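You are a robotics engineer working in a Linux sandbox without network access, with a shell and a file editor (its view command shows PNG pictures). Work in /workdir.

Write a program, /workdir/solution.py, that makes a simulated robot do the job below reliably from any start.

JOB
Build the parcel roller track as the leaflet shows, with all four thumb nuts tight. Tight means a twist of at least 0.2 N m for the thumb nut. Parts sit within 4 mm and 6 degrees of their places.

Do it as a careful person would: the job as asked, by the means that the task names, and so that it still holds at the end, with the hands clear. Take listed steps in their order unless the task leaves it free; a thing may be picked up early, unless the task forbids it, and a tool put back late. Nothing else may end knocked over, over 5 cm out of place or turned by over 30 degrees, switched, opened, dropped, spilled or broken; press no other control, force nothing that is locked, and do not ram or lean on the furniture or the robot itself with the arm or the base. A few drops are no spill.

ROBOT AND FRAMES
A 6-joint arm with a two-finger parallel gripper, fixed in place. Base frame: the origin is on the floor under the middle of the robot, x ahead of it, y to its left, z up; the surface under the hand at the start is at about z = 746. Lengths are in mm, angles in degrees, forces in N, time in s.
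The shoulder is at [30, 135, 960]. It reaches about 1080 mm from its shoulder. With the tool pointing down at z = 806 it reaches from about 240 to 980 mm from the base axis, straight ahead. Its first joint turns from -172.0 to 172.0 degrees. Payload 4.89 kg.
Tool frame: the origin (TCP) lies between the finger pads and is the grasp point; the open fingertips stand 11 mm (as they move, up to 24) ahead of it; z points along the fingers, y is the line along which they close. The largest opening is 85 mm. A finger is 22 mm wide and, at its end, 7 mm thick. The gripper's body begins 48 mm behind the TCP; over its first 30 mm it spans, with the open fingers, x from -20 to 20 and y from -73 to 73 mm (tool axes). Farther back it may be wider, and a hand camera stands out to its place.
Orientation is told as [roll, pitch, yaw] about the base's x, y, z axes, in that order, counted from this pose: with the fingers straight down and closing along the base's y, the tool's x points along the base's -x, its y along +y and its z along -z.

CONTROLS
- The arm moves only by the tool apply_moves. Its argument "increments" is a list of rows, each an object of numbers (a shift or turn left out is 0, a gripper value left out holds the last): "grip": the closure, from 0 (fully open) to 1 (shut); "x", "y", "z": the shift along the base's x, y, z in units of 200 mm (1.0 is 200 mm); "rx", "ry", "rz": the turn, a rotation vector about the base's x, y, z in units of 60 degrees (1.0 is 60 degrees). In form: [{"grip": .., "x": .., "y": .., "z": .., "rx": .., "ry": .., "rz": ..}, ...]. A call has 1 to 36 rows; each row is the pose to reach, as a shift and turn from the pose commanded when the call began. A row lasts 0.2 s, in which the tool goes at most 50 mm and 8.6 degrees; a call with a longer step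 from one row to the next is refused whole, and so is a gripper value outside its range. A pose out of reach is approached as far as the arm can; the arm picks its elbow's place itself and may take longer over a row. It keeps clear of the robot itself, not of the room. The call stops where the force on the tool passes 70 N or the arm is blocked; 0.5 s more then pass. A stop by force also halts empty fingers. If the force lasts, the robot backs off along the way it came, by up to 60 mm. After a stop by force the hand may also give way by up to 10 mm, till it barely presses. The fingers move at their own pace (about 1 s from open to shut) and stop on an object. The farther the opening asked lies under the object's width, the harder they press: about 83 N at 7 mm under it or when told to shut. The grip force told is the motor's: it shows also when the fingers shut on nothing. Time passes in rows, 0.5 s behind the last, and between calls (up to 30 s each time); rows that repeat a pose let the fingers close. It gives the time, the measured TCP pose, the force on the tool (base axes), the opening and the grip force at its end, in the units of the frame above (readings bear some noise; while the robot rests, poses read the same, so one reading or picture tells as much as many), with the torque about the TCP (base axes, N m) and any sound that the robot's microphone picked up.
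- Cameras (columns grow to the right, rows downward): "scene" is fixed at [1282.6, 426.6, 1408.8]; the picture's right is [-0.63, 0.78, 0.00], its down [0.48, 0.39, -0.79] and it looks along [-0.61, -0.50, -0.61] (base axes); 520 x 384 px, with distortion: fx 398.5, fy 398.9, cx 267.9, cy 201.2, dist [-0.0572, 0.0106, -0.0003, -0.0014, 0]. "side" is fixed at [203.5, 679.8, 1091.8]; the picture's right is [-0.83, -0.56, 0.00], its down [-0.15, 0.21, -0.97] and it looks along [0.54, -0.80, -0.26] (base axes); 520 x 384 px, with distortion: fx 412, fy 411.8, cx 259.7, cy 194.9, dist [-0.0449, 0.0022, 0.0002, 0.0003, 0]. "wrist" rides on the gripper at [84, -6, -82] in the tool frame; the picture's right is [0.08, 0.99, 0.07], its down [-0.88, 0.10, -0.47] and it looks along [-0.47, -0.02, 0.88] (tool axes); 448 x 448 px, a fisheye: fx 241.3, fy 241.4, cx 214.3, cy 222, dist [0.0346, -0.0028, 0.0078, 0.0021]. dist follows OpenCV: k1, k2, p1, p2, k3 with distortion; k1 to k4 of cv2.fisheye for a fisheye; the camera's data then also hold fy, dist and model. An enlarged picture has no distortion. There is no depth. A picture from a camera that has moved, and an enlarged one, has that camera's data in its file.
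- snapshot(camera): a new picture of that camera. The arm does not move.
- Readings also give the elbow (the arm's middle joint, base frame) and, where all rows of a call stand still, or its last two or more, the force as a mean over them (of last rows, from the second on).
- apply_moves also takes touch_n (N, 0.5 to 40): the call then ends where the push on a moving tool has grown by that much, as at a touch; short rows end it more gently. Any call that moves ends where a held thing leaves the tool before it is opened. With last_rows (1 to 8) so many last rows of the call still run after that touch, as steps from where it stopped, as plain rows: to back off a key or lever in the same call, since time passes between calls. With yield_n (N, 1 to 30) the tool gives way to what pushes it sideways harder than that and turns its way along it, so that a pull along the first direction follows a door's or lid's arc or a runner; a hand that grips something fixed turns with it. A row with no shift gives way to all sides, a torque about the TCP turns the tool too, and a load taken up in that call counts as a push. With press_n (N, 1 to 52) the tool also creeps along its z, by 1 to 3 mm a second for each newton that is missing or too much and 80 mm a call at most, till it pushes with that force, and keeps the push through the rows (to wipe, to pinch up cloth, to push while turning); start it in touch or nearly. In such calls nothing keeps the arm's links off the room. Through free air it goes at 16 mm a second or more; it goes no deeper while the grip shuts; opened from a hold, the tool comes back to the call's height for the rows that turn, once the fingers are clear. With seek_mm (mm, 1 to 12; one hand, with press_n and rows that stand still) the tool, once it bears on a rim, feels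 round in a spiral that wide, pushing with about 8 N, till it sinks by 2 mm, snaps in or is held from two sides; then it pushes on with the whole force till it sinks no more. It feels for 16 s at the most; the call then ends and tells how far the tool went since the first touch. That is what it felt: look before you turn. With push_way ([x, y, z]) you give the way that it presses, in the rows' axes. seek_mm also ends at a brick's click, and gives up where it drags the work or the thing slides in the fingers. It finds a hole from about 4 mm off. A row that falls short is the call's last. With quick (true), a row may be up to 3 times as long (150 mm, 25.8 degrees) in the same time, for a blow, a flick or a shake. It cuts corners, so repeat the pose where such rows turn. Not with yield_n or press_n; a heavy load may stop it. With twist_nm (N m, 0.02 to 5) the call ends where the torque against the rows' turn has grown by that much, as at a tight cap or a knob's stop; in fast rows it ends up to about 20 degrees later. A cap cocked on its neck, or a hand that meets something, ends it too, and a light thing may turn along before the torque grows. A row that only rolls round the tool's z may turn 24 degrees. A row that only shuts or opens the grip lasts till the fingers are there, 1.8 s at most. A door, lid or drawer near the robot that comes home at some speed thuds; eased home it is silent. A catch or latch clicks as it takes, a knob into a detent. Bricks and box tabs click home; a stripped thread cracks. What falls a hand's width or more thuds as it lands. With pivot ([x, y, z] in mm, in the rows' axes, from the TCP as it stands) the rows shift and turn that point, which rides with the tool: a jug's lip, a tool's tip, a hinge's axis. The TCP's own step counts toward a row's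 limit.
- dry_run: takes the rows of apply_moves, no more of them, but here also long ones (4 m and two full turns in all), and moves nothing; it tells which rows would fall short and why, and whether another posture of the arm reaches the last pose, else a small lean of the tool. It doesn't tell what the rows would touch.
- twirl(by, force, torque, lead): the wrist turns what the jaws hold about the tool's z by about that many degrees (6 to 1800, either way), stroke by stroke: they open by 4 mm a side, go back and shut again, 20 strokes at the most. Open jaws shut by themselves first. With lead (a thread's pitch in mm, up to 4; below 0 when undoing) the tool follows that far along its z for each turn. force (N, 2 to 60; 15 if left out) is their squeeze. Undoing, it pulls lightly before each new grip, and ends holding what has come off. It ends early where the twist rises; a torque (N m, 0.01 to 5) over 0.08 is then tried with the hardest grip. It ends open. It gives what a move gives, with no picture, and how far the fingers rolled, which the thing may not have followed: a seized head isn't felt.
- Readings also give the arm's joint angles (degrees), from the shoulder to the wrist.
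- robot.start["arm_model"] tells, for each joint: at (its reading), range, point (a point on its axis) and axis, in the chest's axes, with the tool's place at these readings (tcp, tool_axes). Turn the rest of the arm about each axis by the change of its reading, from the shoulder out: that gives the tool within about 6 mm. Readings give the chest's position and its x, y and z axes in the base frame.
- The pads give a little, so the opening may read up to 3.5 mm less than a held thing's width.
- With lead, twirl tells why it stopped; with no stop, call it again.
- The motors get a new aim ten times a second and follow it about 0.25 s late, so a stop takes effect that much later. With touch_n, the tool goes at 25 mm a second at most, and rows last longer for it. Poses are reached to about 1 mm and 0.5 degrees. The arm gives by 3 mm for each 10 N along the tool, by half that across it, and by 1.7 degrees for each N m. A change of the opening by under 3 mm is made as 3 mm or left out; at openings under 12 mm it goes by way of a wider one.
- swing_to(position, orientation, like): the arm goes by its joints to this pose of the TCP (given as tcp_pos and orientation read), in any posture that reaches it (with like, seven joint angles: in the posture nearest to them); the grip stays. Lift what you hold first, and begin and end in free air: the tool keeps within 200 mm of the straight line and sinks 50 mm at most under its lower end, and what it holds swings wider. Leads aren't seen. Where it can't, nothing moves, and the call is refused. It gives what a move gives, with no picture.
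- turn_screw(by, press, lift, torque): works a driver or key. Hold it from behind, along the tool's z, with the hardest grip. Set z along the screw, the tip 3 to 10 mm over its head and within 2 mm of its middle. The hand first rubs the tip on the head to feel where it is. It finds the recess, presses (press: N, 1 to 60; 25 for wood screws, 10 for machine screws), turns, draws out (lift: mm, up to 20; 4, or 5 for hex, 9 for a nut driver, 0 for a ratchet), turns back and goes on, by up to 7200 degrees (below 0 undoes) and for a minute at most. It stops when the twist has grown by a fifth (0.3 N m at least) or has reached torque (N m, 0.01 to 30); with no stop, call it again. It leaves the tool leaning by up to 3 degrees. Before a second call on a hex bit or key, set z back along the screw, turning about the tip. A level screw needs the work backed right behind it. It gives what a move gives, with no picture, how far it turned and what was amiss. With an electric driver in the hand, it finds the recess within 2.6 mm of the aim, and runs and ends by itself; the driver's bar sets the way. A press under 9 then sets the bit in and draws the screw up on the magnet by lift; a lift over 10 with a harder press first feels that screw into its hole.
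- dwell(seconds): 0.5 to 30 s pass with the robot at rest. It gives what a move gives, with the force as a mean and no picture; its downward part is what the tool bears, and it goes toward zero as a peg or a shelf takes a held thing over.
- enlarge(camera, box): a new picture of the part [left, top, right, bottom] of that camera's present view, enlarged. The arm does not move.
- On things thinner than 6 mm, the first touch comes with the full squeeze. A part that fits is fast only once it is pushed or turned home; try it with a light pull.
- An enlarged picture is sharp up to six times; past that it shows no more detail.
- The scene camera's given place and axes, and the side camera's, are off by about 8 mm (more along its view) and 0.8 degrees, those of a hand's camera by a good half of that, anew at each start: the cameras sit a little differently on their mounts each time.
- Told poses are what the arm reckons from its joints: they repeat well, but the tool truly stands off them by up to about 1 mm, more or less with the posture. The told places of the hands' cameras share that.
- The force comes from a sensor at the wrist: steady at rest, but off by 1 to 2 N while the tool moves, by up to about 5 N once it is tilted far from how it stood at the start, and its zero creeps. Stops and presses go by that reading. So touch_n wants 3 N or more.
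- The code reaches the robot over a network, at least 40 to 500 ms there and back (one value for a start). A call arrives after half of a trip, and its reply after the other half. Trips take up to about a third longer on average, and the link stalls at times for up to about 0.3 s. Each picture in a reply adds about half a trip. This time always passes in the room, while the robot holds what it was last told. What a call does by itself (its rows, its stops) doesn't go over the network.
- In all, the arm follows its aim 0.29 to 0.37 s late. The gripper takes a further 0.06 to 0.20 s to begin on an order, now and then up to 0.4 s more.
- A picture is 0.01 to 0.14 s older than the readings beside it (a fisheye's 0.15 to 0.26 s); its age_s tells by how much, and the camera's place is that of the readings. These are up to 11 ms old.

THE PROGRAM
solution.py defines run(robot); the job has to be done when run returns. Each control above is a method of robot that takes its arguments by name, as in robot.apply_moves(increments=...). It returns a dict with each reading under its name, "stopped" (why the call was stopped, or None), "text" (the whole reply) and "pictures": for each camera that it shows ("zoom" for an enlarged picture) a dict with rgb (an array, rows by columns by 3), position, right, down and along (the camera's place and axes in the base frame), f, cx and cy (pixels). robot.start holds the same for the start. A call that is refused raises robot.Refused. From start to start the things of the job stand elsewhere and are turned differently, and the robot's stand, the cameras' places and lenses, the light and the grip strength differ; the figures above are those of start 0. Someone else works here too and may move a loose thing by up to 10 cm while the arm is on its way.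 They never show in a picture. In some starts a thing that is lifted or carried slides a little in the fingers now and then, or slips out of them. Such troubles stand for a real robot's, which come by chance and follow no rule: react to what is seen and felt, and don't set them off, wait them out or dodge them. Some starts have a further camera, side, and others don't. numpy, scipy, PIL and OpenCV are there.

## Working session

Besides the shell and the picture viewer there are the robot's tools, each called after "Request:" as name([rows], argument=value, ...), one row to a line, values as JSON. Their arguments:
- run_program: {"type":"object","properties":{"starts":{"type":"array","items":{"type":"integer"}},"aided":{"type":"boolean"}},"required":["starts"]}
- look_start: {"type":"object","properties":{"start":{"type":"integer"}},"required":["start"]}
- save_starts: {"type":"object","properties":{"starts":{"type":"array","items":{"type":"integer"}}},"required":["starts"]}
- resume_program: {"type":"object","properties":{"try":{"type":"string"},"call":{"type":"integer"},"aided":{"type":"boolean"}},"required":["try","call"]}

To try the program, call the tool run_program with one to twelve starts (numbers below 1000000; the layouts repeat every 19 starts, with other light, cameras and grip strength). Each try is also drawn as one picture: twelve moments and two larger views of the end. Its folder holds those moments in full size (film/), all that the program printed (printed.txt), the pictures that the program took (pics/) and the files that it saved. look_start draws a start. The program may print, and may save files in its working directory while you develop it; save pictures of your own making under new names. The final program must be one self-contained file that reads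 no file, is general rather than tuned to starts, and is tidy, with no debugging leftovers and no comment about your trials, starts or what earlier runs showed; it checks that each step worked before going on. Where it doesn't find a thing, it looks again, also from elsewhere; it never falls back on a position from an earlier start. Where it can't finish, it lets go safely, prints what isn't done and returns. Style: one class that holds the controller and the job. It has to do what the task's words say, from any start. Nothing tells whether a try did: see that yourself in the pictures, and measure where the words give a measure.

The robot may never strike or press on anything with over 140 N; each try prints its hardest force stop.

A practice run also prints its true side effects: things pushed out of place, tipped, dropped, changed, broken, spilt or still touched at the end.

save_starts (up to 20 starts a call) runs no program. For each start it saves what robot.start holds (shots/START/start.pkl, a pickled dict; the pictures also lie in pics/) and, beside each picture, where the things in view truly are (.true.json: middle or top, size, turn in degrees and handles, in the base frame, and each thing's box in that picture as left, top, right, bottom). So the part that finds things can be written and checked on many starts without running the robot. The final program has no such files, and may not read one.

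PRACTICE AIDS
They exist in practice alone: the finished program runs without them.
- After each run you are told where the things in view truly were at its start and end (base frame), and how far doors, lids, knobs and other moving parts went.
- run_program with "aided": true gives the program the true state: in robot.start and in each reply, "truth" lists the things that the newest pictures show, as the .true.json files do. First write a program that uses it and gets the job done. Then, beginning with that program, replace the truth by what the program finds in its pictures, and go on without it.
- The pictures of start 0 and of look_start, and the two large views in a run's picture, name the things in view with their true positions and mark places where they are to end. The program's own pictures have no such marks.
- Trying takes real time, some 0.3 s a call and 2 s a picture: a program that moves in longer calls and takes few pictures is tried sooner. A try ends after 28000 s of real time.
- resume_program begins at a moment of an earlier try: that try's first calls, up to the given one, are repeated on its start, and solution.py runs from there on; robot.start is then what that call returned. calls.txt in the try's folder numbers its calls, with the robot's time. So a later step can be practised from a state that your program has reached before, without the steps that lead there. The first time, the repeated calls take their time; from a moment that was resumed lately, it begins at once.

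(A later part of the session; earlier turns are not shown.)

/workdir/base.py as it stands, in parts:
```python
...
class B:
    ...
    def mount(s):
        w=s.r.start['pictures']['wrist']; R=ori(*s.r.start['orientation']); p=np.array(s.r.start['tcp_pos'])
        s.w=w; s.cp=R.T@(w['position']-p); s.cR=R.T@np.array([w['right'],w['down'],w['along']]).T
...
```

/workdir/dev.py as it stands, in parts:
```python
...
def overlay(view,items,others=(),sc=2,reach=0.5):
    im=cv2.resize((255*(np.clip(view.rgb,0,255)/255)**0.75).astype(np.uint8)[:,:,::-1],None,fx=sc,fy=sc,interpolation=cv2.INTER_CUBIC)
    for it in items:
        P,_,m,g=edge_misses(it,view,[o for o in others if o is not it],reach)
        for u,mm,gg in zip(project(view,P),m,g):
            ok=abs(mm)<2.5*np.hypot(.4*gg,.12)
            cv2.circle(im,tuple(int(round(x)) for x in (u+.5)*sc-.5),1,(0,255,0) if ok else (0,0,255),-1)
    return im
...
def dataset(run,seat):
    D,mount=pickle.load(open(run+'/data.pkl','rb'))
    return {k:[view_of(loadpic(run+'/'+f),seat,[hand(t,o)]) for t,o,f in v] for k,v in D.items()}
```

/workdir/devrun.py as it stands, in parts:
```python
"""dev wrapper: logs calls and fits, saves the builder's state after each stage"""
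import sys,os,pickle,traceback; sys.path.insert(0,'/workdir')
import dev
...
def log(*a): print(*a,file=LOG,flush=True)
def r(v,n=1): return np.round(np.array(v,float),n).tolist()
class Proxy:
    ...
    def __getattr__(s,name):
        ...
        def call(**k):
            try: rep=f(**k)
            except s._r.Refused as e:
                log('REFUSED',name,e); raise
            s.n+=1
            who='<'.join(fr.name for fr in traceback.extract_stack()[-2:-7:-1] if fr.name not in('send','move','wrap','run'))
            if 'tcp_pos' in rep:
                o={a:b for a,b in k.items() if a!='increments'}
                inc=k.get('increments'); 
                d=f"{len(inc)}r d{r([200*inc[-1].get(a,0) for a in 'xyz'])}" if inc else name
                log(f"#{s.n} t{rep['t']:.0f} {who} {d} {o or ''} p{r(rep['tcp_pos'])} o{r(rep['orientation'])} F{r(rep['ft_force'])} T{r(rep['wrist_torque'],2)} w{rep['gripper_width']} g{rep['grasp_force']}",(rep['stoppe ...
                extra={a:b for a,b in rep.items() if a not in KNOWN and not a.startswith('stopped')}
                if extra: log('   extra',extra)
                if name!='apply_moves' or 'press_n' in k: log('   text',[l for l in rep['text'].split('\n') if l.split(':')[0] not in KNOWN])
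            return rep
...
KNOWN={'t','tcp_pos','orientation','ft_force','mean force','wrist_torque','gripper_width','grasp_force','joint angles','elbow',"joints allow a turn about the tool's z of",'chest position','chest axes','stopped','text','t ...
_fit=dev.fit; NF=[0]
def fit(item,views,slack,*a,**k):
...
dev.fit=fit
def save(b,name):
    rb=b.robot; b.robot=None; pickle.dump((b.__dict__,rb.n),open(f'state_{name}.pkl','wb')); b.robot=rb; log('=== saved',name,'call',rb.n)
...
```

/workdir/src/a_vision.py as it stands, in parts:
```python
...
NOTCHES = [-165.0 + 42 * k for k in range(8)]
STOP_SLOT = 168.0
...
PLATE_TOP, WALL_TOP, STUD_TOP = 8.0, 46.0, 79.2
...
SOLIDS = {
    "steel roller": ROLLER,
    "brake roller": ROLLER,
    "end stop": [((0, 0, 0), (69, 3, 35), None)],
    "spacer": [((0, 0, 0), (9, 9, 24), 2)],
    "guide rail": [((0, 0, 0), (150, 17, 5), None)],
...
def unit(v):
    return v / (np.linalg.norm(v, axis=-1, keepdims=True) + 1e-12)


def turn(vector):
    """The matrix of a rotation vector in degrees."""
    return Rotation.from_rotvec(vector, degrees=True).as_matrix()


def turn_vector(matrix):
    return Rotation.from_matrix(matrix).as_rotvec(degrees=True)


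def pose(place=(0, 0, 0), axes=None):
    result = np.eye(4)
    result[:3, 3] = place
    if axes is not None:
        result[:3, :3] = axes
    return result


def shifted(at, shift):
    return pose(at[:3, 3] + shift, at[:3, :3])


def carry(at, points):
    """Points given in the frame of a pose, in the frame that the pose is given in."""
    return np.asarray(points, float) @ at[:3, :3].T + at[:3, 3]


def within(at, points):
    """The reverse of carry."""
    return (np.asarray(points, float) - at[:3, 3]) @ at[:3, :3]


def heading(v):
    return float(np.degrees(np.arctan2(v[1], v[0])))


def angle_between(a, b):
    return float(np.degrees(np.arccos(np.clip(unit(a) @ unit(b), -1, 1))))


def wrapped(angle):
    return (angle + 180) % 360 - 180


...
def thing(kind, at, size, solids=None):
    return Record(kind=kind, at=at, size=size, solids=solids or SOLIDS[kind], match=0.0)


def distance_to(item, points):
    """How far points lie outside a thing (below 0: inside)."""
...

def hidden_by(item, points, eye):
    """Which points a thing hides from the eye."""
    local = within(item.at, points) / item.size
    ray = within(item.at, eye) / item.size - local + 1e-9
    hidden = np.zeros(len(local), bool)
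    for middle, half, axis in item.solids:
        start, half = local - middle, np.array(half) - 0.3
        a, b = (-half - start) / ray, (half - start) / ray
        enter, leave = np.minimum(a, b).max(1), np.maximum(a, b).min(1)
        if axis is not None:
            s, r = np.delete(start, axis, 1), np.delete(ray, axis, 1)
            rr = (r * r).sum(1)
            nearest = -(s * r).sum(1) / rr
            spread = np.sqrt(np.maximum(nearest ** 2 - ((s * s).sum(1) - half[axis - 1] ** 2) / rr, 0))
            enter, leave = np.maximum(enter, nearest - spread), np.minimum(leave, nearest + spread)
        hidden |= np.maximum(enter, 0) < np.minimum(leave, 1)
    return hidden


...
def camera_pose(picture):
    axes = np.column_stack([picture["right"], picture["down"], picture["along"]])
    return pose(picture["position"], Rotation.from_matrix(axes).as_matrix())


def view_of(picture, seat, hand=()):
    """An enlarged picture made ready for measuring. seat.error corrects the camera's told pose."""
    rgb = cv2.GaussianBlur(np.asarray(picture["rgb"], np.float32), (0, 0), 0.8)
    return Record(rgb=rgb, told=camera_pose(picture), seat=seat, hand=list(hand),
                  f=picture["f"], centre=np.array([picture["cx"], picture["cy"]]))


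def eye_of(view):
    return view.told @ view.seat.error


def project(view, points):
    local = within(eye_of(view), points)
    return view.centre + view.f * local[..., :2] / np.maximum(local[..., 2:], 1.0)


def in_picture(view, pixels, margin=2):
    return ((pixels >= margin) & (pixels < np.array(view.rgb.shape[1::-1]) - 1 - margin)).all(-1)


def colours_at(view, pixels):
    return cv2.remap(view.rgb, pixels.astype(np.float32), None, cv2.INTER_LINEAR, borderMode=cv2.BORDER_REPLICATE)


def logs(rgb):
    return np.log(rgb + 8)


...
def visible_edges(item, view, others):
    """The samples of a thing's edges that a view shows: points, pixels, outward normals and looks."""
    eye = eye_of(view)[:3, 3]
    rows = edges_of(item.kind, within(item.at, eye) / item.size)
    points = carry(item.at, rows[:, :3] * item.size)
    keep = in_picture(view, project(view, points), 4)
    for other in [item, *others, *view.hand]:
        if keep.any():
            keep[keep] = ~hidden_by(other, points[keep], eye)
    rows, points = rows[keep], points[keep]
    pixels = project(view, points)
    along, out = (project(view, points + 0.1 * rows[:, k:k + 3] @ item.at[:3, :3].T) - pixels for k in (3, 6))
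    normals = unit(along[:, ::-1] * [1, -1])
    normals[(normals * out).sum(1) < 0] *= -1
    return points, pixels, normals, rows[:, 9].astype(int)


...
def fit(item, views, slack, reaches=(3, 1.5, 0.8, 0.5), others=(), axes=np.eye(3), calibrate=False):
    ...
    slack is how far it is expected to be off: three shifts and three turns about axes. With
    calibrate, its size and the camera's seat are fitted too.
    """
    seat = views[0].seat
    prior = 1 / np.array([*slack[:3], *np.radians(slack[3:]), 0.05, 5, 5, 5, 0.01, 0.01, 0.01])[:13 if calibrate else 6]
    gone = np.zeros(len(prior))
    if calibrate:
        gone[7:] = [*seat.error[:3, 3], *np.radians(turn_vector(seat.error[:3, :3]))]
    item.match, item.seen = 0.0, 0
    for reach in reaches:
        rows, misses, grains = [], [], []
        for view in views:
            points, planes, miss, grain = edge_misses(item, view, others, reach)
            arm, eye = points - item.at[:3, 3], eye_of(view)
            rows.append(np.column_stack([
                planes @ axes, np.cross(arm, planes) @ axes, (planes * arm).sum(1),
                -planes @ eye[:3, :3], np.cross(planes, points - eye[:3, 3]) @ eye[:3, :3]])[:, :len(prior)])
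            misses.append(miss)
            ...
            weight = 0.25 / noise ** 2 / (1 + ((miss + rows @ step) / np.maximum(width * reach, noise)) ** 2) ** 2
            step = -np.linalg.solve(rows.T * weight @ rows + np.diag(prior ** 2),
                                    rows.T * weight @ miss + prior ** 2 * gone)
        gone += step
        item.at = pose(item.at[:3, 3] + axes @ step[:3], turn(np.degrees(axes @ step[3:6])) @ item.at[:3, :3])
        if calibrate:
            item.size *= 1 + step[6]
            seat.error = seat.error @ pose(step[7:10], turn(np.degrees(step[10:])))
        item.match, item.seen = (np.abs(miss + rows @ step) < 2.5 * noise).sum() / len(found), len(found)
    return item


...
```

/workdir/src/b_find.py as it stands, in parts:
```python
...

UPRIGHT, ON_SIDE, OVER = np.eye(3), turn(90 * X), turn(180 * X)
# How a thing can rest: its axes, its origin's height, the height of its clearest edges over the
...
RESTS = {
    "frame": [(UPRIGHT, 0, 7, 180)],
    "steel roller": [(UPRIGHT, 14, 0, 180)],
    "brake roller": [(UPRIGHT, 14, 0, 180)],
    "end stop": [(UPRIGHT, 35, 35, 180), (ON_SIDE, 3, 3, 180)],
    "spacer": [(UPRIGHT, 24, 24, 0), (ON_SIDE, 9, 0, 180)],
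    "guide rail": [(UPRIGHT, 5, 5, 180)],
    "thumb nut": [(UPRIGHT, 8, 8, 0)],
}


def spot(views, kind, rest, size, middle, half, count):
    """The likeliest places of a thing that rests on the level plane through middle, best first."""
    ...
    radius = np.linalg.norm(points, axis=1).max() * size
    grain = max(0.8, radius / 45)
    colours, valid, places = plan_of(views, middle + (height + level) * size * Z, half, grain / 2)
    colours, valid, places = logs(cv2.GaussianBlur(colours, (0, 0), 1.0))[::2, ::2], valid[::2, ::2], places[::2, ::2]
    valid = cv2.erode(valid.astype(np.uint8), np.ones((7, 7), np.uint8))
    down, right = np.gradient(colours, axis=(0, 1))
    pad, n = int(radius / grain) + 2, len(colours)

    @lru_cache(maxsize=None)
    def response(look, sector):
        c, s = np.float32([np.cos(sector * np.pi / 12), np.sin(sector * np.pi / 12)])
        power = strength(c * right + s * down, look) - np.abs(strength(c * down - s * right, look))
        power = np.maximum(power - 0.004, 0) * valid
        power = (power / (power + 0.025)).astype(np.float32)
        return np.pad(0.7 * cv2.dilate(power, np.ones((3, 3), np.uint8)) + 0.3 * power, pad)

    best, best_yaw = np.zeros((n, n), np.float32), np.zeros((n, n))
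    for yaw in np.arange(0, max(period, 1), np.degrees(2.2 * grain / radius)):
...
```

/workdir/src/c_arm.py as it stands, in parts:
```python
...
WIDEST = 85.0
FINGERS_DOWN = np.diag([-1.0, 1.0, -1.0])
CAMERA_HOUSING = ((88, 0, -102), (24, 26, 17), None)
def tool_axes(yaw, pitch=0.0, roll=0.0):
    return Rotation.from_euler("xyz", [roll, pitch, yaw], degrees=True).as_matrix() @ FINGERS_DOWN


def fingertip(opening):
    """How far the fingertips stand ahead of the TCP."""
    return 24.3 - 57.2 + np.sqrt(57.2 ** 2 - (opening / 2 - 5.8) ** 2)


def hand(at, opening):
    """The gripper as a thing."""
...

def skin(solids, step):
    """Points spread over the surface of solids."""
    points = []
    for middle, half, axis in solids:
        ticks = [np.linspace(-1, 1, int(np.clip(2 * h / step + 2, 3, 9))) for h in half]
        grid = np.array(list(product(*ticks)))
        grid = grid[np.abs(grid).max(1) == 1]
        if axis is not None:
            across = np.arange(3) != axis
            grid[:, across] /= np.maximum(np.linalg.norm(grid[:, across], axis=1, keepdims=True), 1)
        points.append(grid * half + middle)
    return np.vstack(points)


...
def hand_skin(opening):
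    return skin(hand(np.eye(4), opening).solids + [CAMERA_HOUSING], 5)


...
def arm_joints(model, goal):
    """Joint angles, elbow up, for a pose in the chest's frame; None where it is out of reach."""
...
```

```bash
cd /workdir && python - <<'E'
s=open('src/b_find.py').read()
s=s.replace('UPRIGHT, ON_SIDE, OVER = np.eye(3), turn(90 * X), turn(180 * X)','UPRIGHT, ON_SIDE = np.eye(3), turn(90 * X)')
s=s.replace('''    "thumb nut": [(UPRIGHT, 8, 8, 0)],
}
''','''    "thumb nut": [(UPRIGHT, 8, 8, 0), (ON_SIDE, 13.5, 0, 180)],
}
# The bounds of each part's colour under any light: logarithms of red over green, red over blue, and green.
TINTS = {
    "steel roller": ((-0.28, -0.5, 4.2), (0.28, 0.45, 9)),
    "brake roller": ((0.28, 0.55, 3.5), (9, 9, 9)),
    "end stop": ((0.45, 0.4, 0), (9, 9, 9)),
    "spacer": ((-0.25, -0.4, 3.6), (0.25, 0.5, 9)),
    "guide rail": ((-0.1, 0.5, 4), (0.45, 9, 9)),
    "thumb nut": ((-0.25, -0.4, 0), (0.25, 0.4, 4.8)),
}
''')
s+='''

def has_its_colour(item, views):
    points = carry(item.at, np.array(list(product((-0.5, 0, 0.5), repeat=3))) * item.solids[0][1] * item.size)
    colours = []
    for view in views:
        pixels = project(view, points)
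        colours += list(colours_at(view, pixels[None])[0][in_picture(view, pixels)])
    if not colours:
        return False
    red, green, blue = np.median(logs(np.array(colours)), 0)
    low, high = TINTS[item.kind]
    return all(a < value < b for a, value, b in zip(low, (red - green, red - blue, green), high))


def squared(at, limit):
    """A pose set square to the vertical if it is so within limit; else None."""
    k = np.abs(at[2, :3]).argmax()
    error = np.degrees(np.cross(at[:3, k] * np.sign(at[2, k]), Z))
    return pose(at[:3, 3], turn(error) @ at[:3, :3]) if np.linalg.norm(error) < limit else None


def best_fit(item, guesses, views, slack, others, axes=np.eye(3)):
    """Gives a thing the pose that fits the views best, starting from each of several guesses."""
    tries = [fit(thing(item.kind, at, item.size), views, slack, (6, 4, 2.5, 1.5), others, axes) for at in guesses]
    tries = sorted(tries, key=lambda each: -each.match)[:3]
    best = max((fit(each, views, slack, (2, 1, 0.6, 0.4), others, axes) for each in tries), key=lambda each: each.match)
    item.at, item.match = best.at, best.match


def pin_down(part, views, others):
    """Finds a part's exact pose in close views from several sides, however it lies."""
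    guesses = [part.at]
    if part.kind == "thumb nut":
        guesses.append(part.at @ pose(5 * Z, turn(180 * X)))
    best_fit(part, guesses, views, (5, 5, 5, 2, 2, 5), others)
    if part.match < 0.7:
        sight = unit(eye_of(views[-1])[:3, 3] - part.at[:3, 3])
        length = part.at[:3, np.argmax(part.solids[0][1])]
        across = unit(np.cross(Z, length)) if abs(length[2]) < 0.9 else part.at[:3, 2]
        guesses = [part.at] + [pose(at[:3, 3] + nearer * sight, turn(tilt * across) @ at[:3, :3]) for at, nearer, tilt
                               in product(guesses, (-12, 0, 12, 24), (-24, -16, -8, 0, 8, 16, 24))]
        best_fit(part, guesses, views, (8, 8, 8, 10, 10, 10), others)
    square = squared(part.at, 1 if part.kind == "guide rail" else 3)
    if square is not None:
        part.at = square
        fit(part, views, (5, 5, 5, 0.01, 0.01, 5), (1, 0.6, 0.4), others)
'''
open('src/b_find.py','w').write(s)

s=open('src/c_arm.py').read()
a=s.index('def skin('); b=s.index('@lru_cache(maxsize=None)\ndef hand_skin')
skin=s[a:b]; s=s[:a]+s[b:]
s=s.replace("skin(hand(np.eye(4), opening).solids + [CAMERA_HOUSING], 5)","skin((*hand(np.eye(4), opening).solids, CAMERA_HOUSING))")
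open('src/c_arm.py','w').write(s)
s=open('src/a_vision.py').read()
skin='@lru_cache(maxsize=None)\n'+skin.replace('def skin(solids, step)','def skin(solids)').replace('2 * h / step + 2','h / 2.5 + 2')
skin+='''def outline(item):
    return carry(item.at, skin(tuple(item.solids)) * item.size)


def radius_of(item):
    return np.linalg.norm(outline(item) - item.at[:3, 3], axis=1).max()


'''
s=s.replace('def hidden_by(',skin+'def hidden_by(')
s=s.replace("    item.match, item.seen = 0.0, 0\n","").replace("item.match, item.seen = (np.abs(miss + rows @ step) < 2.5 * noise).sum() / len(found), len(found)","item.match = (np.abs(miss + rows @ step) < 2.5 * noise).sum() / max(len(found), 40 * len(views))")
open('src/a_vision.py','w').write(s)
E
cat > src/d_job.py <<'E'


# ---------------------------------------------------------------- holding parts

def hold(width, gap, level, bite, depth, offsets=(0,), proud=0.0, axes=np.eye(3)):
    """A way to hold a part across the y of axes, from about their z, and to set it in.

    gap lies between the part and each opened finger. The fingers aim at a point at the height level and
    at one of the offsets along x, and their tips go past it by bite. The part sinks into its place by
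    depth, of which proud is left when it is let go.
    """
    return Record(width=width, gap=gap, level=level, bite=bite, depth=depth, offsets=offsets, proud=proud, axes=axes)


HOLDS = {
    "steel roller": hold(28, 1.7, 0, 5, 16, (0, -20, 20)),
    "brake roller": hold(28, 1.7, 0, 5, 16, (0, -20, 20)),
    "end stop": hold(6, 4, 23, 12, 32, (0, -25, 25, -45, 45)),
    "spacer": hold(18, 2.5, 14, 5.5, 71.2),
    "guide rail": hold(34, 2.5, 0, 3.8, 23.2, (0, -25, 25, -50, 50)),
    "thumb nut": hold(27.5, 2.5, 0, 4.5, 13.2, proud=5.5),
}
# For parts that lie so that they have to be stood on edge before they can be taken the usual way.
TURNING_HOLDS = {
    "end stop": hold(70, 3, 35, 6, 42, axes=np.column_stack([Y, Z, X])),
    "thumb nut": hold(27.5, 2.5, 0, 9, 5, axes=turn(90 * Y)),
}


def same_poses(item):
    """The poses in which a part would look as it does; of a round part, those with a level y."""
    axes, spin = item.at[:3, :3], item.solids[0][2]
    if spin is None:
        return [item.at @ pose(axes=turn(180 * flip)) for flip in (0 * X, X, Y, Z)]
    poses = []
    for axis in [axes[:, spin]] if item.kind == "thumb nut" else [axes[:, spin], -axes[:, spin]]:
        others = [turn((heading(axes[:, 0]) + yaw) * Z) @ X for yaw in range(0, 360, 15)] if abs(axis[2]) > 0.9 else [Z, -Z]
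        for y in unit(np.cross(axis, others)):
            columns = [np.cross(y, axis), y, axis] if spin == 2 else [axis, y, np.cross(axis, y)]
            poses.append(pose(item.at[:3, 3], np.column_stack(columns)))
    return poses


def leaflet_steps(far):
    """Each part's kind, the place of its middle in the frame and its turn there, in the leaflet's order.

    far is the sign of the frame's y on the side away from the robot, which is built first.
    """
    sides = (80 * far, -80 * far)
    return ([("steel roller", (u, 0, 34), 90) for u in NOTCHES if u != NOTCHES[-2]]
            + [("brake roller", (NOTCHES[-2], 0, 34), 90), ("end stop", (STOP_SLOT, 0, 49), 90)]
            + [("spacer", (u, v, 32), 0) for v in sides for u in (-115, 115)]
            + [("guide rail", (0, v, 61), 0) for v in sides]
            + [("thumb nut", (u, v, 74), 0) for v in sides for u in (-115, 115)])


# ---------------------------------------------------------------- the job

Setback = RuntimeError  # a step went wrong and has to be begun again
TIGHT = 0.34  # N m, well over the 0.2 N m that the job asks for


class TrackBuilder:
    def __init__(self, robot):
        self.robot = robot
        self.frame, self.table, self.size = None, 750.0, 1.0
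        self.steps, self.done = leaflet_steps(1), []
        self.loose = []  # parts whose place is known
        self.bumps = []  # what the fingers have met unseen
        self.stations, self.clues = [], []  # where to look for parts, and where one went missing
        self.held = None
        start = robot.start
        self.model = start["arm_model"]
        self.chest = pose(start["chest position"], np.array(start["chest axes"]).T)
        self.take(start)
        self.aim = self.tool
        self.lens = start["pictures"]["wrist"]
        self.mount = np.linalg.inv(self.tool) @ camera_pose(self.lens)
        self.seat = Record(error=np.eye(4))

    # ------------------------------------------------------------ moving

    def take(self, reply):
        self.reply = reply
        self.tool = pose(reply["tcp_pos"], tool_axes(*reply["orientation"][::-1]))
        self.opening = reply["gripper_width"]

    def joints_for(self, goal, bend=14):
        """The joint angles for a pose, or None unless it leaves the elbow so much bend."""
        joints = arm_joints(self.model, np.linalg.inv(self.chest) @ goal)
        if joints is None or joints[3] < bend:
            return None
        low, high = np.array(self.model["range"]).T
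        return joints if ((joints > low + 6) & (joints < high - 6))[high > low].all() else None

    def steps_between(self, start, goal, speed):
        """Poses a row apart on the straight way, turning the way round that the wrist allows."""
        twist = wrapped(heading(goal[:3, 1]) - heading(start[:3, 1]))
        if abs(twist) > 20 or np.linalg.norm(goal[:2, 3] - start[:2, 3]) > 100:
            a, b = (arm_joints(self.model, np.linalg.inv(self.chest) @ end) for end in (start, goal))
            if a is not None and b is not None:
                twist += 360 * round((b[0] - b[-1] - a[0] + a[-1] - twist) / 360)
        tilt = turn_vector(turn(-twist * Z) @ goal[:3, :3] @ start[:3, :3].T)
        shift = goal[:3, 3] - start[:3, 3]
        n = int(np.ceil(max(np.linalg.norm(shift) / (0.2 * speed), (abs(twist) + np.linalg.norm(tilt)) / 8.2) - 1e-3))
        return [pose(start[:3, 3] + k * shift, turn(k * twist * Z) @ turn(k * tilt) @ start[:3, :3])
                for k in np.linspace(0, 1, n + 1)[1:]]

    def send(self, steps, opening=None, **options):
        """Runs through poses, one a row; tells whether the arm got to the last one without a stop."""
        for first in range(0, len(steps), 36):
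            rows = []
            for step in steps[first:first + 36]:
                change = [*(step[:3, 3] - self.aim[:3, 3]) / 200, *turn_vector(step[:3, :3] @ self.aim[:3, :3].T) / 60]
                rows.append(dict(zip(("x", "y", "z", "rx", "ry", "rz"), map(float, change))))
                if opening is not None:
                    rows[-1]["grip"] = float(np.clip(1 - opening / WIDEST, 0, 1))
            self.take(self.robot.apply_moves(increments=rows, **options))
            self.aim = self.tool if self.reply["stopped"] else step
            if self.held and self.opening < self.held.width - 4:
                kind, self.held = self.held.kind, None
                self.clues.append(self.tool[:3, 3])
                raise Setback(f"the {kind} has slipped out of the fingers")
            if self.reply["stopped"]:
                return False
        return True

    def move(self, *goals, speed=240, opening=None, rest=3, **options):
        steps = [self.aim]
        for goal in goals:
            steps += self.steps_between(steps[-1], goal, speed)
        return self.send(steps[1:] + steps[-1:] * rest, opening, **options)

    def go(self, *goals, **options):
        """A move through free air."""
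        if not self.move(*goals, **options):
            raise Setback(f"the arm was {self.reply['stopped']}")
        # Rows count from the commanded pose, which isn't told: the readings keep aim from drifting off it.
        lag = np.linalg.inv(self.aim) @ self.tool
        self.aim = self.aim @ pose(0.3 * lag[:3, 3], turn(0.3 * turn_vector(lag[:3, :3])))

    def settle(self, goal, **options):
        """Goes to a pose exactly."""
        for _ in range(3):
            self.go(goal, **options)
            if np.linalg.norm((carry(goal, 30 * Z) - carry(self.tool, 30 * Z))[:2]) < 0.65:
                break

    def cruising(self, at):
        """A pose raised so far that the hand and what it holds pass over everything on the table."""
        lowest = carry(at, hand_skin(60))[:, 2].min()
        if self.held:
            lowest = min(lowest, outline(self.in_hand(at))[:, 2].min())
        top = max([self.table + 86 * self.size] + [outline(part)[:, 2].max() for part in self.loose])
        return shifted(at, max(0, top + 20 - lowest) * Z)

    def travel(self, *goals, opening=None):
        """Goes up to cruising height and on to the poses, or as near over them as that height allows."""
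        steps = [self.cruising(self.aim)]
        for goal in goals:
            steps += self.steps_between(steps[-1], self.cruising(goal), 220)
        self.go(*map(self.cruising, steps), opening=opening)

    def feel(self, goal, speed=25, force=5):
        """Goes toward a pose till something is touched; tells how far short of it the hand ended."""
        way = unit(goal[:3, 3] - self.aim[:3, 3])
        arrived = self.move(goal, speed=speed, rest=1, touch_n=force)
        short = (goal[:3, 3] - self.tool[:3, 3]) @ way
        if not arrived:
            self.aim = shifted(goal, -short * way)
        return short

    def grip(self, opening):
        self.send([self.aim] * 2, opening)

    # ------------------------------------------------------------ looking

    def zoom(self, point, half):
        """An enlarged view from the hand camera of what lies within about half of a point."""
        local = within(self.tool @ self.mount @ self.seat.error, point)
        rim = (local[:2] + half * np.array([[-1, 0], [1, 0], [0, -1], [0, 1]])) / max(local[2], 20)
        lens = self.lens
        matrix = np.array([[lens["f"], 0, lens["cx"]], [0, lens["fy"], lens["cy"]], [0, 0, 1]])
        pixels = cv2.fisheye.distortPoints(rim[None], matrix, np.array(lens["dist"], float))[0]
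        side = np.clip(np.ptp(pixels, axis=0).max() / 2, 24, 175)
        middle = np.clip((pixels.min(0) + pixels.max(0)) / 2, side, np.array(lens["rgb"].shape[1::-1]) - 1 - side)
        box = [int(round(edge)) for edge in (*(middle - side), *(middle + side))]
        picture = self.robot.enlarge(camera="wrist", box=box)["pictures"]["zoom"]
        return view_of(picture, self.seat, hand(self.tool, self.opening))

    def zoom_on(self, item):
        return self.zoom(item.at[:3, 3], radius_of(item) + 18)

    def look_from(self, point, distance, yaw=None, pitch=0.0, roll=0.0, opening=None):
        """Brings the camera to see a point clear of the fingers: from straight above with pitch and
        roll at 0, else from as near to the angles as the arm gets. Tells whether it could."""
        outward = unit(point * [1, 1, 0])
        for slant, swivel in product((0, 8, 16, 24, 32, 40, -12, -24), (0, 25, -25)):
            axes = (turn(slant * np.cross(outward, Z))
                    @ tool_axes((heading(point) if yaw is None else yaw) + swivel, 8 + pitch, roll))
            goal = self.cruising(pose(point - axes @ (self.mount[:3, 3] + distance * turn(-8 * Y) @ Z), axes))
            if self.joints_for(goal, 24) is not None:
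                self.travel(goal, opening=opening)
                return True
        return False

    def place_of(self, step):
        kind, middle, yaw = step
        return thing(kind, self.frame.at @ pose(np.multiply(middle, self.size), turn(yaw * Z)), self.size)

    def around(self, item, reach=260):
        """The other things near a thing."""
        known = [*self.loose, *map(self.place_of, self.done)]
        return [self.frame] + [other for other in known
                               if other is not item and distance_to(other, item.at[:3, 3]) < reach]

    def forget(self, part):
        self.loose = [other for other in self.loose if other is not part]

    # ------------------------------------------------------------ the frame

    def spot_frame(self, middle, sizes):
        """The frame as one picture from high over a point shows it, both ways round."""
        if not self.look_from(middle, 430):
            return []
        views = [self.zoom(middle, 310)]
        spots = [found for size in sizes for found in spot(views, "frame", RESTS["frame"][0], size, middle, 480, 1)]
        return [fit(thing("frame", best.at @ pose(axes=turn(yaw * Z)), best.size), views,
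                    (20, 20, 40 if len(sizes) > 1 else 0.1, 0.01, 0.01, 10), (12, 8, 4, 2))
                for best in sorted(spots, key=lambda found: found.score)[-1:] for yaw in (0, 180)]

    def find_frame(self):
        for bearing in (0, -25, 25, -50, 50):
            found = self.spot_frame(turn(bearing * Z) @ [660, 0, self.table], (0.92, 0.98, 1.04))
            frame = max(found, key=lambda each: each.match, default=None)
            if frame and frame.match > 0.5 and self.measure_frame(frame):
                middle = self.frame.at[:3, 3]
                self.steps = leaflet_steps(1 if self.frame.at[:2, 1] @ middle[:2] > 0 else -1)
                self.stations = [turn(aside * Z) @ (middle + farther * unit(middle * [1, 1, 0])) for aside, farther in
                                 ((29, 20), (-27, 130), (-37, -20), (26, 170), (40, -110), (-50, 80), (0, -180), (0, 0))]
                return
        raise Setback("the track frame isn't found")

    def measure_frame(self, frame):
        """Finds the frame's pose and size and the camera's true seat from views all round the frame."""
        outward = heading(frame.at[:3, 3])
        yaw = outward + wrapped(2 * (heading(frame.at[:3, 1]) - outward)) / 2
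        middle, views = pose(frame.at[:3, 3] + 40 * Z, turn((yaw - 90) * Z)), []
        for u, distance, swivel, pitch, roll in ((0, 400, 0, -22, 0), (-100, 230, 0, 15, 0), (-60, 260, -90, 0, 0),
                                                 (0, 300, 0, 0, 25), (100, 230, 0, 0, -22), (60, 260, 90, 0, 0)):
            if self.look_from(carry(middle, u * X), distance, yaw + swivel, pitch, roll, WIDEST):
                for side in (-1, 1):
                    point, half = ((u / 2 + 100 * side) * X, 110) if abs(u) < 80 else (1.2 * u * X + 60 * side * Y, 70)
                    views.append(self.zoom(carry(middle, point), half))
        slack = (20, 20, 40, 0.01, 0.01, 10)
        fit(frame, views, slack, (12, 10, 8, 6, 5, 4, 3, 2, 1), calibrate=True)
        best_fit(frame, [frame.at, frame.at @ pose(axes=turn(180 * Z))], views, slack, ())
        if fit(frame, views, slack, (4, 3, 2, 1.5, 1, 0.6, 0.5), calibrate=True).match < 0.8:
            self.seat.error = np.eye(4)
            return False
        self.frame, self.table, self.size = frame, frame.at[2, 3], frame.size
        return True

    def sight_frame(self, point):
        """Brings the frame's pose up to date from a picture of its part round a point; tells whether it is there."""
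        others = [*self.loose, *map(self.place_of, self.done), *([self.in_hand()] if self.held else [])]
        frame = fit(thing("frame", self.frame.at, self.size), [self.zoom(point, 130)],
                    (3, 3, 0.05, 0.01, 0.01, 1), (4, 3, 2, 1, 0.6, 0.4), others)
        if frame.match > 0.6:
            self.frame = frame
        return frame.match > 0.6

    def follow_frame(self):
        """Finds the frame anew after it has been moved."""
        found = self.spot_frame(self.frame.at[:3, 3], (self.size,))
        self.frame = max(found, key=lambda each: each.at[:3, 0] @ self.frame.at[:3, 0], default=self.frame)

    # ------------------------------------------------------------ finding the parts

    def wanted(self, kind):
        """How many parts of a kind are neither built in nor known to lie somewhere."""
        return (sum(step[0] == kind and step not in self.done for step in self.steps)
                - sum(part.kind == kind for part in self.loose))

    def is_new(self, part):
        """Whether a part is not where something else is known to be."""
        return all(distance_to(other, part.at[:3, 3]) > 0.7 * min(part.solids[0][1]) for other in self.around(part))

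    def candidates(self, views, kind, rests, bases, middle):
        """What looks like a part of a kind, resting at one of some heights over the table; likeliest first."""
        count = sum(SOLIDS[step[0]] is SOLIDS[kind] for step in self.steps) + 4
        found = [part for rest, base in product(rests, bases)
                 for part in spot(views, kind, rest, self.size, middle + base * Z, 250, count)
                 if part.score > 0.45 and has_its_colour(part, views)]
        return sorted(found, key=lambda part: -part.score)

    def scan(self, point, sought=None):
        """Looks for missing parts within about 220 mm of a point: for all as they are usually
        laid out, and for those of the kind sought however they may have fallen."""
        middle = np.array([point[0], point[1], self.table])
        if not self.look_from(middle, 360, opening=WIDEST):
            return
        axes = turn(heading(middle) * Z)
        views = [self.zoom(middle + axes @ [a, b, 0], 115) for a, b in product((-110, 110), repeat=2)]
        for kind in (kind for kind in HOLDS if self.wanted(kind) > 0):
            for part in self.candidates(views, kind, RESTS[kind][:1], (16 if kind == "guide rail" else 7,), middle):
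                if part.score > (0.62 if kind == "end stop" else 0.72) and self.wanted(kind) > 0 and self.is_new(part):
                    self.loose.append(fit(part, views, (5, 5, 3, 0.01, 0.01, 5), (3, 2, 1, 0.7), self.around(part)))
        if sought and self.wanted(sought) > 0:
            tried = []
            for part in self.candidates(views, sought, RESTS[sought], (4, 22, 44), middle):
                at = part.at
                if len(tried) < 3 and self.wanted(sought) > 0 and self.is_new(part) and not any(
                        np.linalg.norm((at - other)[:2, 3]) < 20 and np.allclose(at[2, :3], other[2, :3]) for other in tried):
                    tried.append(at)
                    if self.examine(part, views=views) and self.is_new(part):
                        self.loose.append(part)

    def search(self, kind):
        """Looks for the missing parts of a kind: where one went missing, then all round, then closely."""
        while self.clues:
            clue = self.clues.pop()
            for aside in (0 * X, -170 * X, 170 * Y, -170 * Y):
                if self.wanted(kind) > 0:
                    self.scan(clue + aside, kind)
        for k in range(2 * len(self.stations)):
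            if self.wanted(kind) > 0:
                self.stations.append(self.stations.pop(0))
                self.scan(self.stations[-1], kind if k >= len(self.stations) else None)

    def examine(self, part, tool=None, views=()):
        """Measures a part's pose from the side and from over the tool's pose for taking it; tells whether it is there."""
        middle, views = part.at[:3, 3], [view for view in views if in_picture(view, project(view, part.at[:3, 3]))]
        yaw = heading(middle if tool is None else np.cross(tool[:3, 1], Z))
        roll = 20 if wrapped(heading(middle) - yaw) > 0 else -20
        if self.look_from(middle, 230, yaw, -8, roll, WIDEST):
            views.insert(0, self.zoom_on(part))
        if tool is not None:
            self.travel(tool)
        if (tool is not None and tool[2, 2] < -0.9) or self.look_from(middle, 230, yaw, -20, -roll):
            views.insert(0, self.zoom_on(part))
        if not views:
            return False
        pin_down(part, views, self.around(part))
        latest = fit(thing(part.kind, part.at, part.size), views[:1], (0.5, 0.5, 0.5, 0.1, 0.1, 0.1), (1,), self.around(part))
        return part.match > 0.58 and latest.match > 0.5 and has_its_colour(part, views[:2])

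    # ------------------------------------------------------------ taking a part

    def in_hand(self, tool=None):
        return thing(self.held.kind, (self.tool if tool is None else tool) @ self.held.at, self.size)

    def awkwardness(self, tool, opening, others):
        """How poor a pose is for the opened hand; infinite where it is out of reach or hits something."""
        points = carry(tool, hand_skin(round(opening)))
        if angle_between(tool[:3, 2], -Z) > 58 or points[:, 2].min() < self.table - 0.5:
            return np.inf
        room = np.array([distance_to(other, points).min() for other in others])
        joints = self.joints_for(tool) if room.min() > -2 else None
        if joints is None or self.joints_for(shifted(tool, 100 * Z), 8) is None:
            return np.inf
        cramped = np.interp(room, (-2, 1, 5, 25), (30, 9, 1, 0)).sum()
        return cramped + abs(joints[-1]) / 60 + 0.2 * max(0, 30 - joints[3])

    def plan_with(self, hold, part, places):
        """The best way to bring a part to one of some places with a hold."""
        opening = min(hold.width * self.size + 2 * hold.gap, WIDEST)
        near_part, near_place = self.around(part, 150) + self.bumps, self.around(places[0], 150)
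        near_place = [other for other in near_place if other is not part]
        floor, tip = outline(part)[:, 2].min(), fingertip(hold.width * self.size)
        best = Record(cost=np.inf)
        for cost, lean, offset in sorted((abs(lean) / 4 + abs(offset) / 8, lean, offset) for offset in hold.offsets
                                         for lean in (0, 10, -10, 20, -20, 35, -35, 45, -45, 55, -55)):
            if cost >= best.cost:
                break
            bite = hold.bite * self.size - 5 * abs(np.sin(np.radians(lean)))
            grasp = (pose(axes=hold.axes) @ pose(np.multiply([offset, 0, hold.level], self.size), turn(lean * Y) @ FINGERS_DOWN)
                     @ pose((bite - tip) * Z))
            picks = [(np.inf, None, None)]
            for at in same_poses(part):
                sunk = floor + 1.2 - carry(at @ grasp, [[-11, 0, tip], [11, 0, tip]])[:, 2].min()
                tool = shifted(at @ grasp, max(sunk, 0) * Z)
                picks.append((self.awkwardness(tool, opening, near_part), tool, np.linalg.inv(at) @ tool))
            pick_cost, tool, grasp = min(picks, key=lambda pick: pick[0])
            for end in (end for place in places for end in same_poses(place) if cost + pick_cost < best.cost):
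                total = cost + pick_cost + self.awkwardness(shifted(end @ grasp, hold.proud * Z), opening, near_place)
                if total < best.cost:
                    best = Record(cost=total, hold=hold, opening=opening, tool=tool, grasp=grasp, end=end)
        return best

    def plan(self, part, place):
        """The best way to bring a part to its place, or else to stand it on edge first."""
        plan = self.plan_with(HOLDS[part.kind], part, [place])
        if plan.cost < np.inf or part.kind not in TURNING_HOLDS:
            return plan
        if part.kind == "end stop":
            between_rollers = np.multiply([(NOTCHES[3] + NOTCHES[4]) / 2, 0, PLATE_TOP + 69], self.size)
            stands = [self.frame.at @ pose(between_rollers, np.column_stack([Z, X, Y]))]
        else:
            middle = [*part.at[:2, 3], outline(part)[:, 2].min() + 13.5 * self.size]
            stands = [pose(middle, turn(yaw * Z) @ ON_SIDE) for yaw in range(0, 360, 30)]
        plan = self.plan_with(TURNING_HOLDS[part.kind], part, [thing(part.kind, at, self.size) for at in stands])
        plan.cost += 100
        return plan

    def fetch(self, place):
        """Takes up a part for a place; gives the plan for it."""
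        kind = place.kind
        if self.clues or not any(part.kind == kind for part in self.loose):
            self.search(kind)
        plans = [(self.plan(part, place), part) for part in self.loose if part.kind == kind]
        if not plans:
            raise Setback(f"no {kind} is found")
        plan, part = min(plans, key=lambda option: option[0].cost)
        if not self.examine(part, plan.tool if plan.cost < np.inf else None):
            self.forget(part)
            self.clues.append(part.at[:3, 3])
            raise Setback(f"the {kind} isn't where it was seen")
        plan = self.plan(part, place)
        if plan.cost == np.inf:
            self.bumps = []
            raise Setback(f"the fingers can't get at the {kind}")
        across = plan.tool[:3, 1]
        up = unit(Z - across[2] * across)
        height = max(self.table + 62 * self.size, outline(part)[:, 2].max()) + 6 - carry(plan.tool, hand_skin(30))[:, 2].min()
        over = shifted(plan.tool, height / up[2] * up)
        self.travel(over, opening=plan.opening)
        self.settle(over)
        if self.feel(plan.tool) > 2:
            for side in (-1, 1):
                fingertip_at = self.tool @ pose([0, side * (plan.opening / 2 + 3.5), fingertip(plan.opening)])
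                self.bumps.append(thing("bump", fingertip_at, 1.0, [((0, 0, 0), (8, 0.1, 3), None)]))
            self.go(over)
            raise Setback(f"the fingers met something beside the {kind}")
        self.grip(0)
        width = plan.hold.width * self.size
        if not width - 4 < self.opening < width + 2:
            self.grip(plan.opening)
            self.go(over)
            raise Setback(f"the {kind} isn't between the fingers")
        self.forget(part)
        self.held = Record(kind=kind, at=np.linalg.inv(plan.grasp), width=width, plan=plan)
        self.go(over, speed=100)

    # ------------------------------------------------------------ setting a part in

    def sight_held(self):
        """Measures how the part sits in the fingers, where it may have slid."""
        part, axes = self.in_hand(), self.tool[:3, :3]
        views = [self.zoom_on(part)]
        fit(part, views, (2, 0.3, 0.7, 0.2, 0.7, 0.2), (2, 1, 0.6, 0.4), axes=axes)
        if part.match < 0.85:
            slid = self.in_hand()
            guesses = [self.tool @ pose([x, 0, 18 + z], turn(tilt * Y)) @ pose(-18 * Z) @ self.held.at
                       for x, z, tilt in product((-9, 0, 9), (-5, 0, 5), (-16, -8, 0, 8, 16))]
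            best_fit(slid, guesses, views, (6, 0.3, 6, 0.2, 8, 0.2), (), axes)
            if slid.match > part.match + 0.08:
                part = slid
        if part.match < 0.5:
            raise Setback(f"the {part.kind} sits askew in the fingers")
        self.held.at = np.linalg.inv(self.tool) @ part.at

    def let_go(self):
        """Opens the fingers and draws them up; gives the part as it was left."""
        part, plan, self.held = self.in_hand(), self.held.plan, None
        self.grip(plan.opening)
        self.go(shifted(self.aim, 60 * Z), speed=120)
        return part

    def set_down(self, tool):
        """Lowers the held part onto what lies under it with the tool about at a pose, and leaves it there."""
        self.travel(tool)
        self.feel(shifted(tool, -10 * Z), force=4)
        self.loose.append(self.let_go())

    def insert(self, step):
        """Brings the held part into its place, but doesn't let go."""
        hold, end = self.held.plan.hold, np.linalg.inv(self.frame.at) @ self.held.plan.end
        depth = hold.depth * self.size

        def over(height):
            return shifted(self.frame.at @ end @ np.linalg.inv(self.held.at), height * Z)

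        if step[0] == "guide rail":  # it is turned on the robot's side, clear of the leaflet behind the frame
            middle = self.frame.at[:3, 3]
            self.travel(pose(middle - 50 * unit(middle * [1, 1, 0]), over(0)[:3, :3]))
        # The camera tells distances along its line of sight least well, so further tries go off that way.
        for aside in (0, 0, 1.3, -1.3, 2.6, -2.6):
            self.travel(over(depth + 28))
            self.sight_held()
            if not self.sight_frame(self.place_of(step).at[:3, 3]):
                self.follow_frame()
                continue
            shift = aside * np.cross(over(0)[:3, 1], Z)
            self.go(over(depth + 28), shifted(over(depth + 3), shift))
            self.settle(shifted(over(depth + 3), shift))
            if (self.feel(shifted(over(depth - 5), shift), speed=8, force=4) < 1.5
                    and self.feel(shifted(over(hold.proud - 1), shift)) < 4):
                return
            self.go(shifted(over(depth + 10), shift), speed=80)
        raise Setback(f"the {step[0]} doesn't go into its place")

    def is_seated(self, step):
        """Whether the pictures show a part in its place. One that is elsewhere counts as loose again."""
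        place, part = self.place_of(step), self.place_of(step)

        def near():
            return distance_to(place, outline(part)).max() < 3

        fit(part, [self.zoom_on(part)], (2, 2, 0.3, 0.2, 0.2, 1), (3, 2, 1, 0.6), self.around(part))
        if part.match > 0.6 and near():
            return True
        part.at = place.at
        if not self.examine(part):
            self.clues.append(place.at[:3, 3])
            return False
        if self.sight_frame(place.at[:3, 3]):
            place = self.place_of(step)
        if not near():
            self.loose.append(part)
        return near()

    def roll_by(self, angle, rate=23.5, **options):
        """Rolls the hand round its own axis, clockwise as seen from above; tells whether it got so far."""
        for share in [angle / np.ceil(abs(angle) / 170)] * int(np.ceil(abs(angle) / 170)):
            start = self.aim
            steps = [start @ pose(axes=turn(k * share * Z)) for k in np.linspace(0, 1, int(abs(share) / rate) + 2)[1:]]
            if not self.send(steps, **options):
                self.aim = start @ pose(axes=turn(heading(start[:3, :3].T @ self.tool[:3, 0]) * Z))
                return False
        return True

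    def tighten(self, step):
        width, opening = self.held.width, self.held.plan.opening
        self.held = None
        for stroke in range(12):
            self.move(shifted(self.aim, -1.5 * Z), rest=0)
            angle = 140 - self.reply["joint angles"][-1]
            if not self.roll_by(angle, 23.5 if stroke < 5 else 8, twist_nm=0.12):
                break
            self.grip(opening)
            self.move(shifted(self.aim, (1.5 - angle / 360) * Z), rest=0)
            self.roll_by(-270)
            self.grip(0)
        self.send([self.aim] * 3)
        for k in range(25):
            self.roll_by(3)
            if abs(self.reply["wrist_torque"][2]) > 0.6:
                break
        self.grip(opening)
        self.go(shifted(self.aim, 60 * Z), speed=120)

    # ------------------------------------------------------------ the whole job

    def attempt(self, step):
        self.fetch(self.place_of(step))
        plan = self.held.plan
        if plan.hold is not HOLDS[step[0]]:
            self.set_down(plan.end @ plan.grasp)
            return False
        self.insert(step)
        if step[0] == "thumb nut":
            self.tighten(step)
        else:
            self.let_go()
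        return self.is_seated(step)

    def carry_out(self, step):
        for _ in range(8):
            try:
                if self.held:
                    self.set_down(self.held.plan.tool)
                if self.attempt(step):
                    self.done.append(step)
                    self.bumps = []
                    return
            except Setback as trouble:
                print(f"Setback: {trouble}.")
        raise Setback(f"a {step[0]} couldn't be fitted")
E
python - <<'E'
s=open('/workdir/src/a_vision.py').read()
s=s.replace("def view_of(picture, seat, hand=()):","def view_of(picture, seat, gripper):").replace("hand=list(hand),","gripper=gripper,").replace("*view.hand]","view.gripper]")
open('/workdir/src/a_vision.py','w').write(s)
s=open('/workdir/dev.py').read()
s=s.replace("[hand(t,o)]","hand(t,o)")
open('/workdir/dev.py','w').write(s)
s=open('/workdir/devrun.py').read()
a=s.index('_fit=dev.fit'); b=s.index('def save(')
s=s[:a]+'''_fit=dev.fit; _best=dev.best_fit; NF=[0]
def report(tag,item,before,views,others,ax,pic=True):
    NF[0]+=1
    log(f"   {tag}{NF[0]} {item.kind} m{item.match:.2f} sc{getattr(item,'score',0):.2f} at{r(item.at[:3,3])} d{r((item.at[:3,3]-before[:3,3])@ax,2)} a{r(turn_vector(item.at[:3,:3]@before[:3,:3].T)@ax)}")
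    if pic:
        os.makedirs('ov',exist_ok=True)
        cv2.imwrite(f'ov/{NF[0]:03d}.jpg',np.hstack([overlay(v,[item],others,sc=1.5) for v in views[:2]]),[1,85])
def fit(item,views,slack,reaches=(3,1.5,.8,.5),others=(),axes=np.eye(3),**k):
    before=item.at.copy(); _fit(item,views,slack,reaches,others,axes,**k); who=[f.name for f in traceback.extract_stack()[-4:-1] if f.name[0]!='<'][-1]
    if who!='best_fit': report('fit:'+who,item,before,views,others,axes,who not in('scan','examine'))
    return item
def best_fit(item,guesses,views,slack,others,axes=np.eye(3)):
    before=item.at.copy(); _best(item,guesses,views,slack,others,axes)
    report(f'best/{len(guesses)}:'+traceback.extract_stack()[-2].name,item,before,views,others,axes,len(guesses)>2 or item.match<.7)
dev.fit=fit; dev.best_fit=best_fit
def both(*a): print(*a); log('PRINT',*a)
dev.print=both
'''+s[b:]
s=s.replace("if fr.name not in('send','move','wrap','run')","if fr.name not in('send','move','wrap','run','attempt','carry_out','<module>','_run_code')")
open('/workdir/devrun.py','w').write(s)
E
cat > solution.py <<'E'
import sys; sys.path.insert(0,'/workdir')
from devrun import *
def run(robot):
    b=TrackBuilder(Proxy(robot)); S=int(os.getcwd().split('start')[-1]); t0=time.time()
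    try:
        b.find_frame(); save(b,'frame')
        for k,step in enumerate(b.steps):
            if k not in (11,12,14,17,18): continue
            log('STEP',k,step,round(time.time()-t0))
            b.carry_out(step); save(b,f'{k}')
    except Exception as e:
        log(traceback.format_exc()); print('ended:',repr(e)); save(b,'end')
E
python -c "import dev"
```

```text
(no output)
```

Request:
run_program(starts=[15,3], aided=true)

```text
start 15: the program ran to its end; ended at 501 s after 286 calls; force stops 0; side effects: none; picture: runs/015_start15/film.png
truly, at the start (base frame, mm): track frame middle [660.0, -61.0, 796.0], turned -104.0 degrees; steel roller middle [484.0, 289.0, 779.0], turned -15.0 degrees; steel roller middle [522.0, 278.0, 779.0], turned -16.0 degrees; steel roller middle [600.0, 258.0, 779.0], turned -15.0 degrees; steel roller middle [638.0, 248.0, 779.0], turned -15.0 degrees; steel roller middle [561.0, 268.0, 779.0], turned 165.0 degrees; steel roller middle [716.0, 227.0, 779.0], turned -15.0 degrees; brake roller middle [677.0, 237.0, 779.0], turned 165.0 degrees; steel roller middle [754.0, 217.0, 779.0], turned -15.0 degrees; spacer middle [428.0, -524.0, 781.0], turned 83.0 degrees; spacer middle [497.0, -459.0, 789.0], turned 35.0 degrees; spacer middle [511.0, -525.0, 789.0], turned 149.0 degrees; spacer middle [589.0, -490.0, 789.0], turned -126.0 degrees; guide rail middle [609.0, -346.0, 780.0], turned -180.0 degrees; guide rail middle [612.0, -393.0, 780.0], turned 179.0 degrees; end stop middle [696.0, -511.0, 799.0], turned 89.0 degrees
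truly, at the end (base frame, mm): track frame middle [660.0, -63.0, 796.0], turned -104.0 degrees; steel roller middle [484.0, 289.0, 779.0], turned -15.0 degrees; steel roller middle [522.0, 278.0, 779.0], turned -16.0 degrees; steel roller middle [600.0, 258.0, 779.0], turned -15.0 degrees; steel roller middle [638.0, 248.0, 779.0], turned -15.0 degrees; steel roller middle [561.0, 268.0, 779.0], turned 165.0 degrees; steel roller middle [716.0, 227.0, 779.0], turned -15.0 degrees; brake roller middle [677.0, 237.0, 779.0], turned 165.0 degrees; steel roller middle [754.0, 217.0, 779.0], turned -15.0 degrees; spacer middle [559.0, -150.0, 789.0], turned 133.0 degrees; spacer middle [497.0, -459.0, 789.0], turned 35.0 degrees; spacer middle [589.0, -490.0, 789.0], turned -126.0 degrees; guide rail middle [587.0, -44.0, 816.0], turned 75.0 degrees; guide rail middle [612.0, -394.0, 780.0], turned 179.0 degrees; end stop middle [696.0, -511.0, 799.0], turned 89.0 degrees; thumb nut middle [460.0, -449.0, 774.0], turned -171.0 degrees

start 3: the program ran to its end; ended at 878 s after 487 calls; force stops 0; side effects: rt spacer2 is still touched; picture: runs/015_start3/film.png
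truly, at the start (base frame, mm): track frame middle [596.0, 127.0, 782.0], turned -89.0 degrees; steel roller middle [381.0, 421.0, 765.0], turned 0.0 degrees; steel roller middle [424.0, 433.0, 765.0], turned -2.0 degrees; steel roller middle [508.0, 430.0, 765.0], turned -2.0 degrees; steel roller middle [549.0, 429.0, 765.0], turned -2.0 degrees; steel roller middle [675.0, 425.0, 765.0], turned 178.0 degrees; steel roller middle [633.0, 426.0, 765.0], turned -2.0 degrees; brake roller middle [591.0, 428.0, 765.0], turned -2.0 degrees; steel roller middle [466.0, 431.0, 765.0], turned 178.0 degrees; spacer middle [470.0, -314.0, 775.0], turned 89.0 degrees; spacer middle [550.0, -311.0, 775.0], turned 119.0 degrees; spacer middle [580.0, -307.0, 775.0], turned -80.0 degrees; spacer middle [636.0, -317.0, 775.0], turned 9.0 degrees; guide rail middle [596.0, -119.0, 766.0], turned -161.0 degrees; guide rail middle [626.0, -186.0, 766.0], turned -167.0 degrees; end stop middle [727.0, -297.0, 786.0], turned 102.0 degrees
truly, at the end (base frame, mm): track frame middle [595.0, 127.0, 782.0], turned -89.0 degrees; steel roller middle [381.0, 421.0, 765.0], turned 0.0 degrees; steel roller middle [424.0, 433.0, 765.0], turned -2.0 degrees; steel roller middle [508.0, 430.0, 765.0], turned -2.0 degrees; steel roller middle [549.0, 429.0, 765.0], turned -2.0 degrees; steel roller middle [675.0, 425.0, 765.0], turned 178.0 degrees; steel roller middle [633.0, 426.0, 765.0], turned -2.0 degrees; brake roller middle [591.0, 428.0, 765.0], turned -2.0 degrees; steel roller middle [466.0, 431.0, 765.0], turned 178.0 degrees; spacer middle [518.0, 11.0, 775.0], turned 93.0 degrees; spacer middle [551.0, -311.0, 775.0], turned 119.0 degrees; spacer middle [515.0, 11.0,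 856.0], turned -67.0 degrees; spacer middle [513.0, 241.0, 775.0], turned 72.0 degrees; guide rail middle [596.0, -120.0, 766.0], turned -161.0 degrees; guide rail middle [626.0, -187.0, 766.0], turned -167.0 degrees; end stop middle [727.0, -297.0, 786.0], turned 102.0 degrees
Setback: the spacer has slipped out of the fingers.
Setback: the spacer doesn't go into its place.
Setback: the spacer doesn't go into its place.
Setback: the spacer doesn't go into its place.
Setback: the spacer doesn't go into its place.
Setback: the spacer doesn't go into its place.
Setback: the spacer doesn't go into its place.
Setback: the spacer doesn't go into its place.
ended: RuntimeError("a spacer couldn't be fitted")
```

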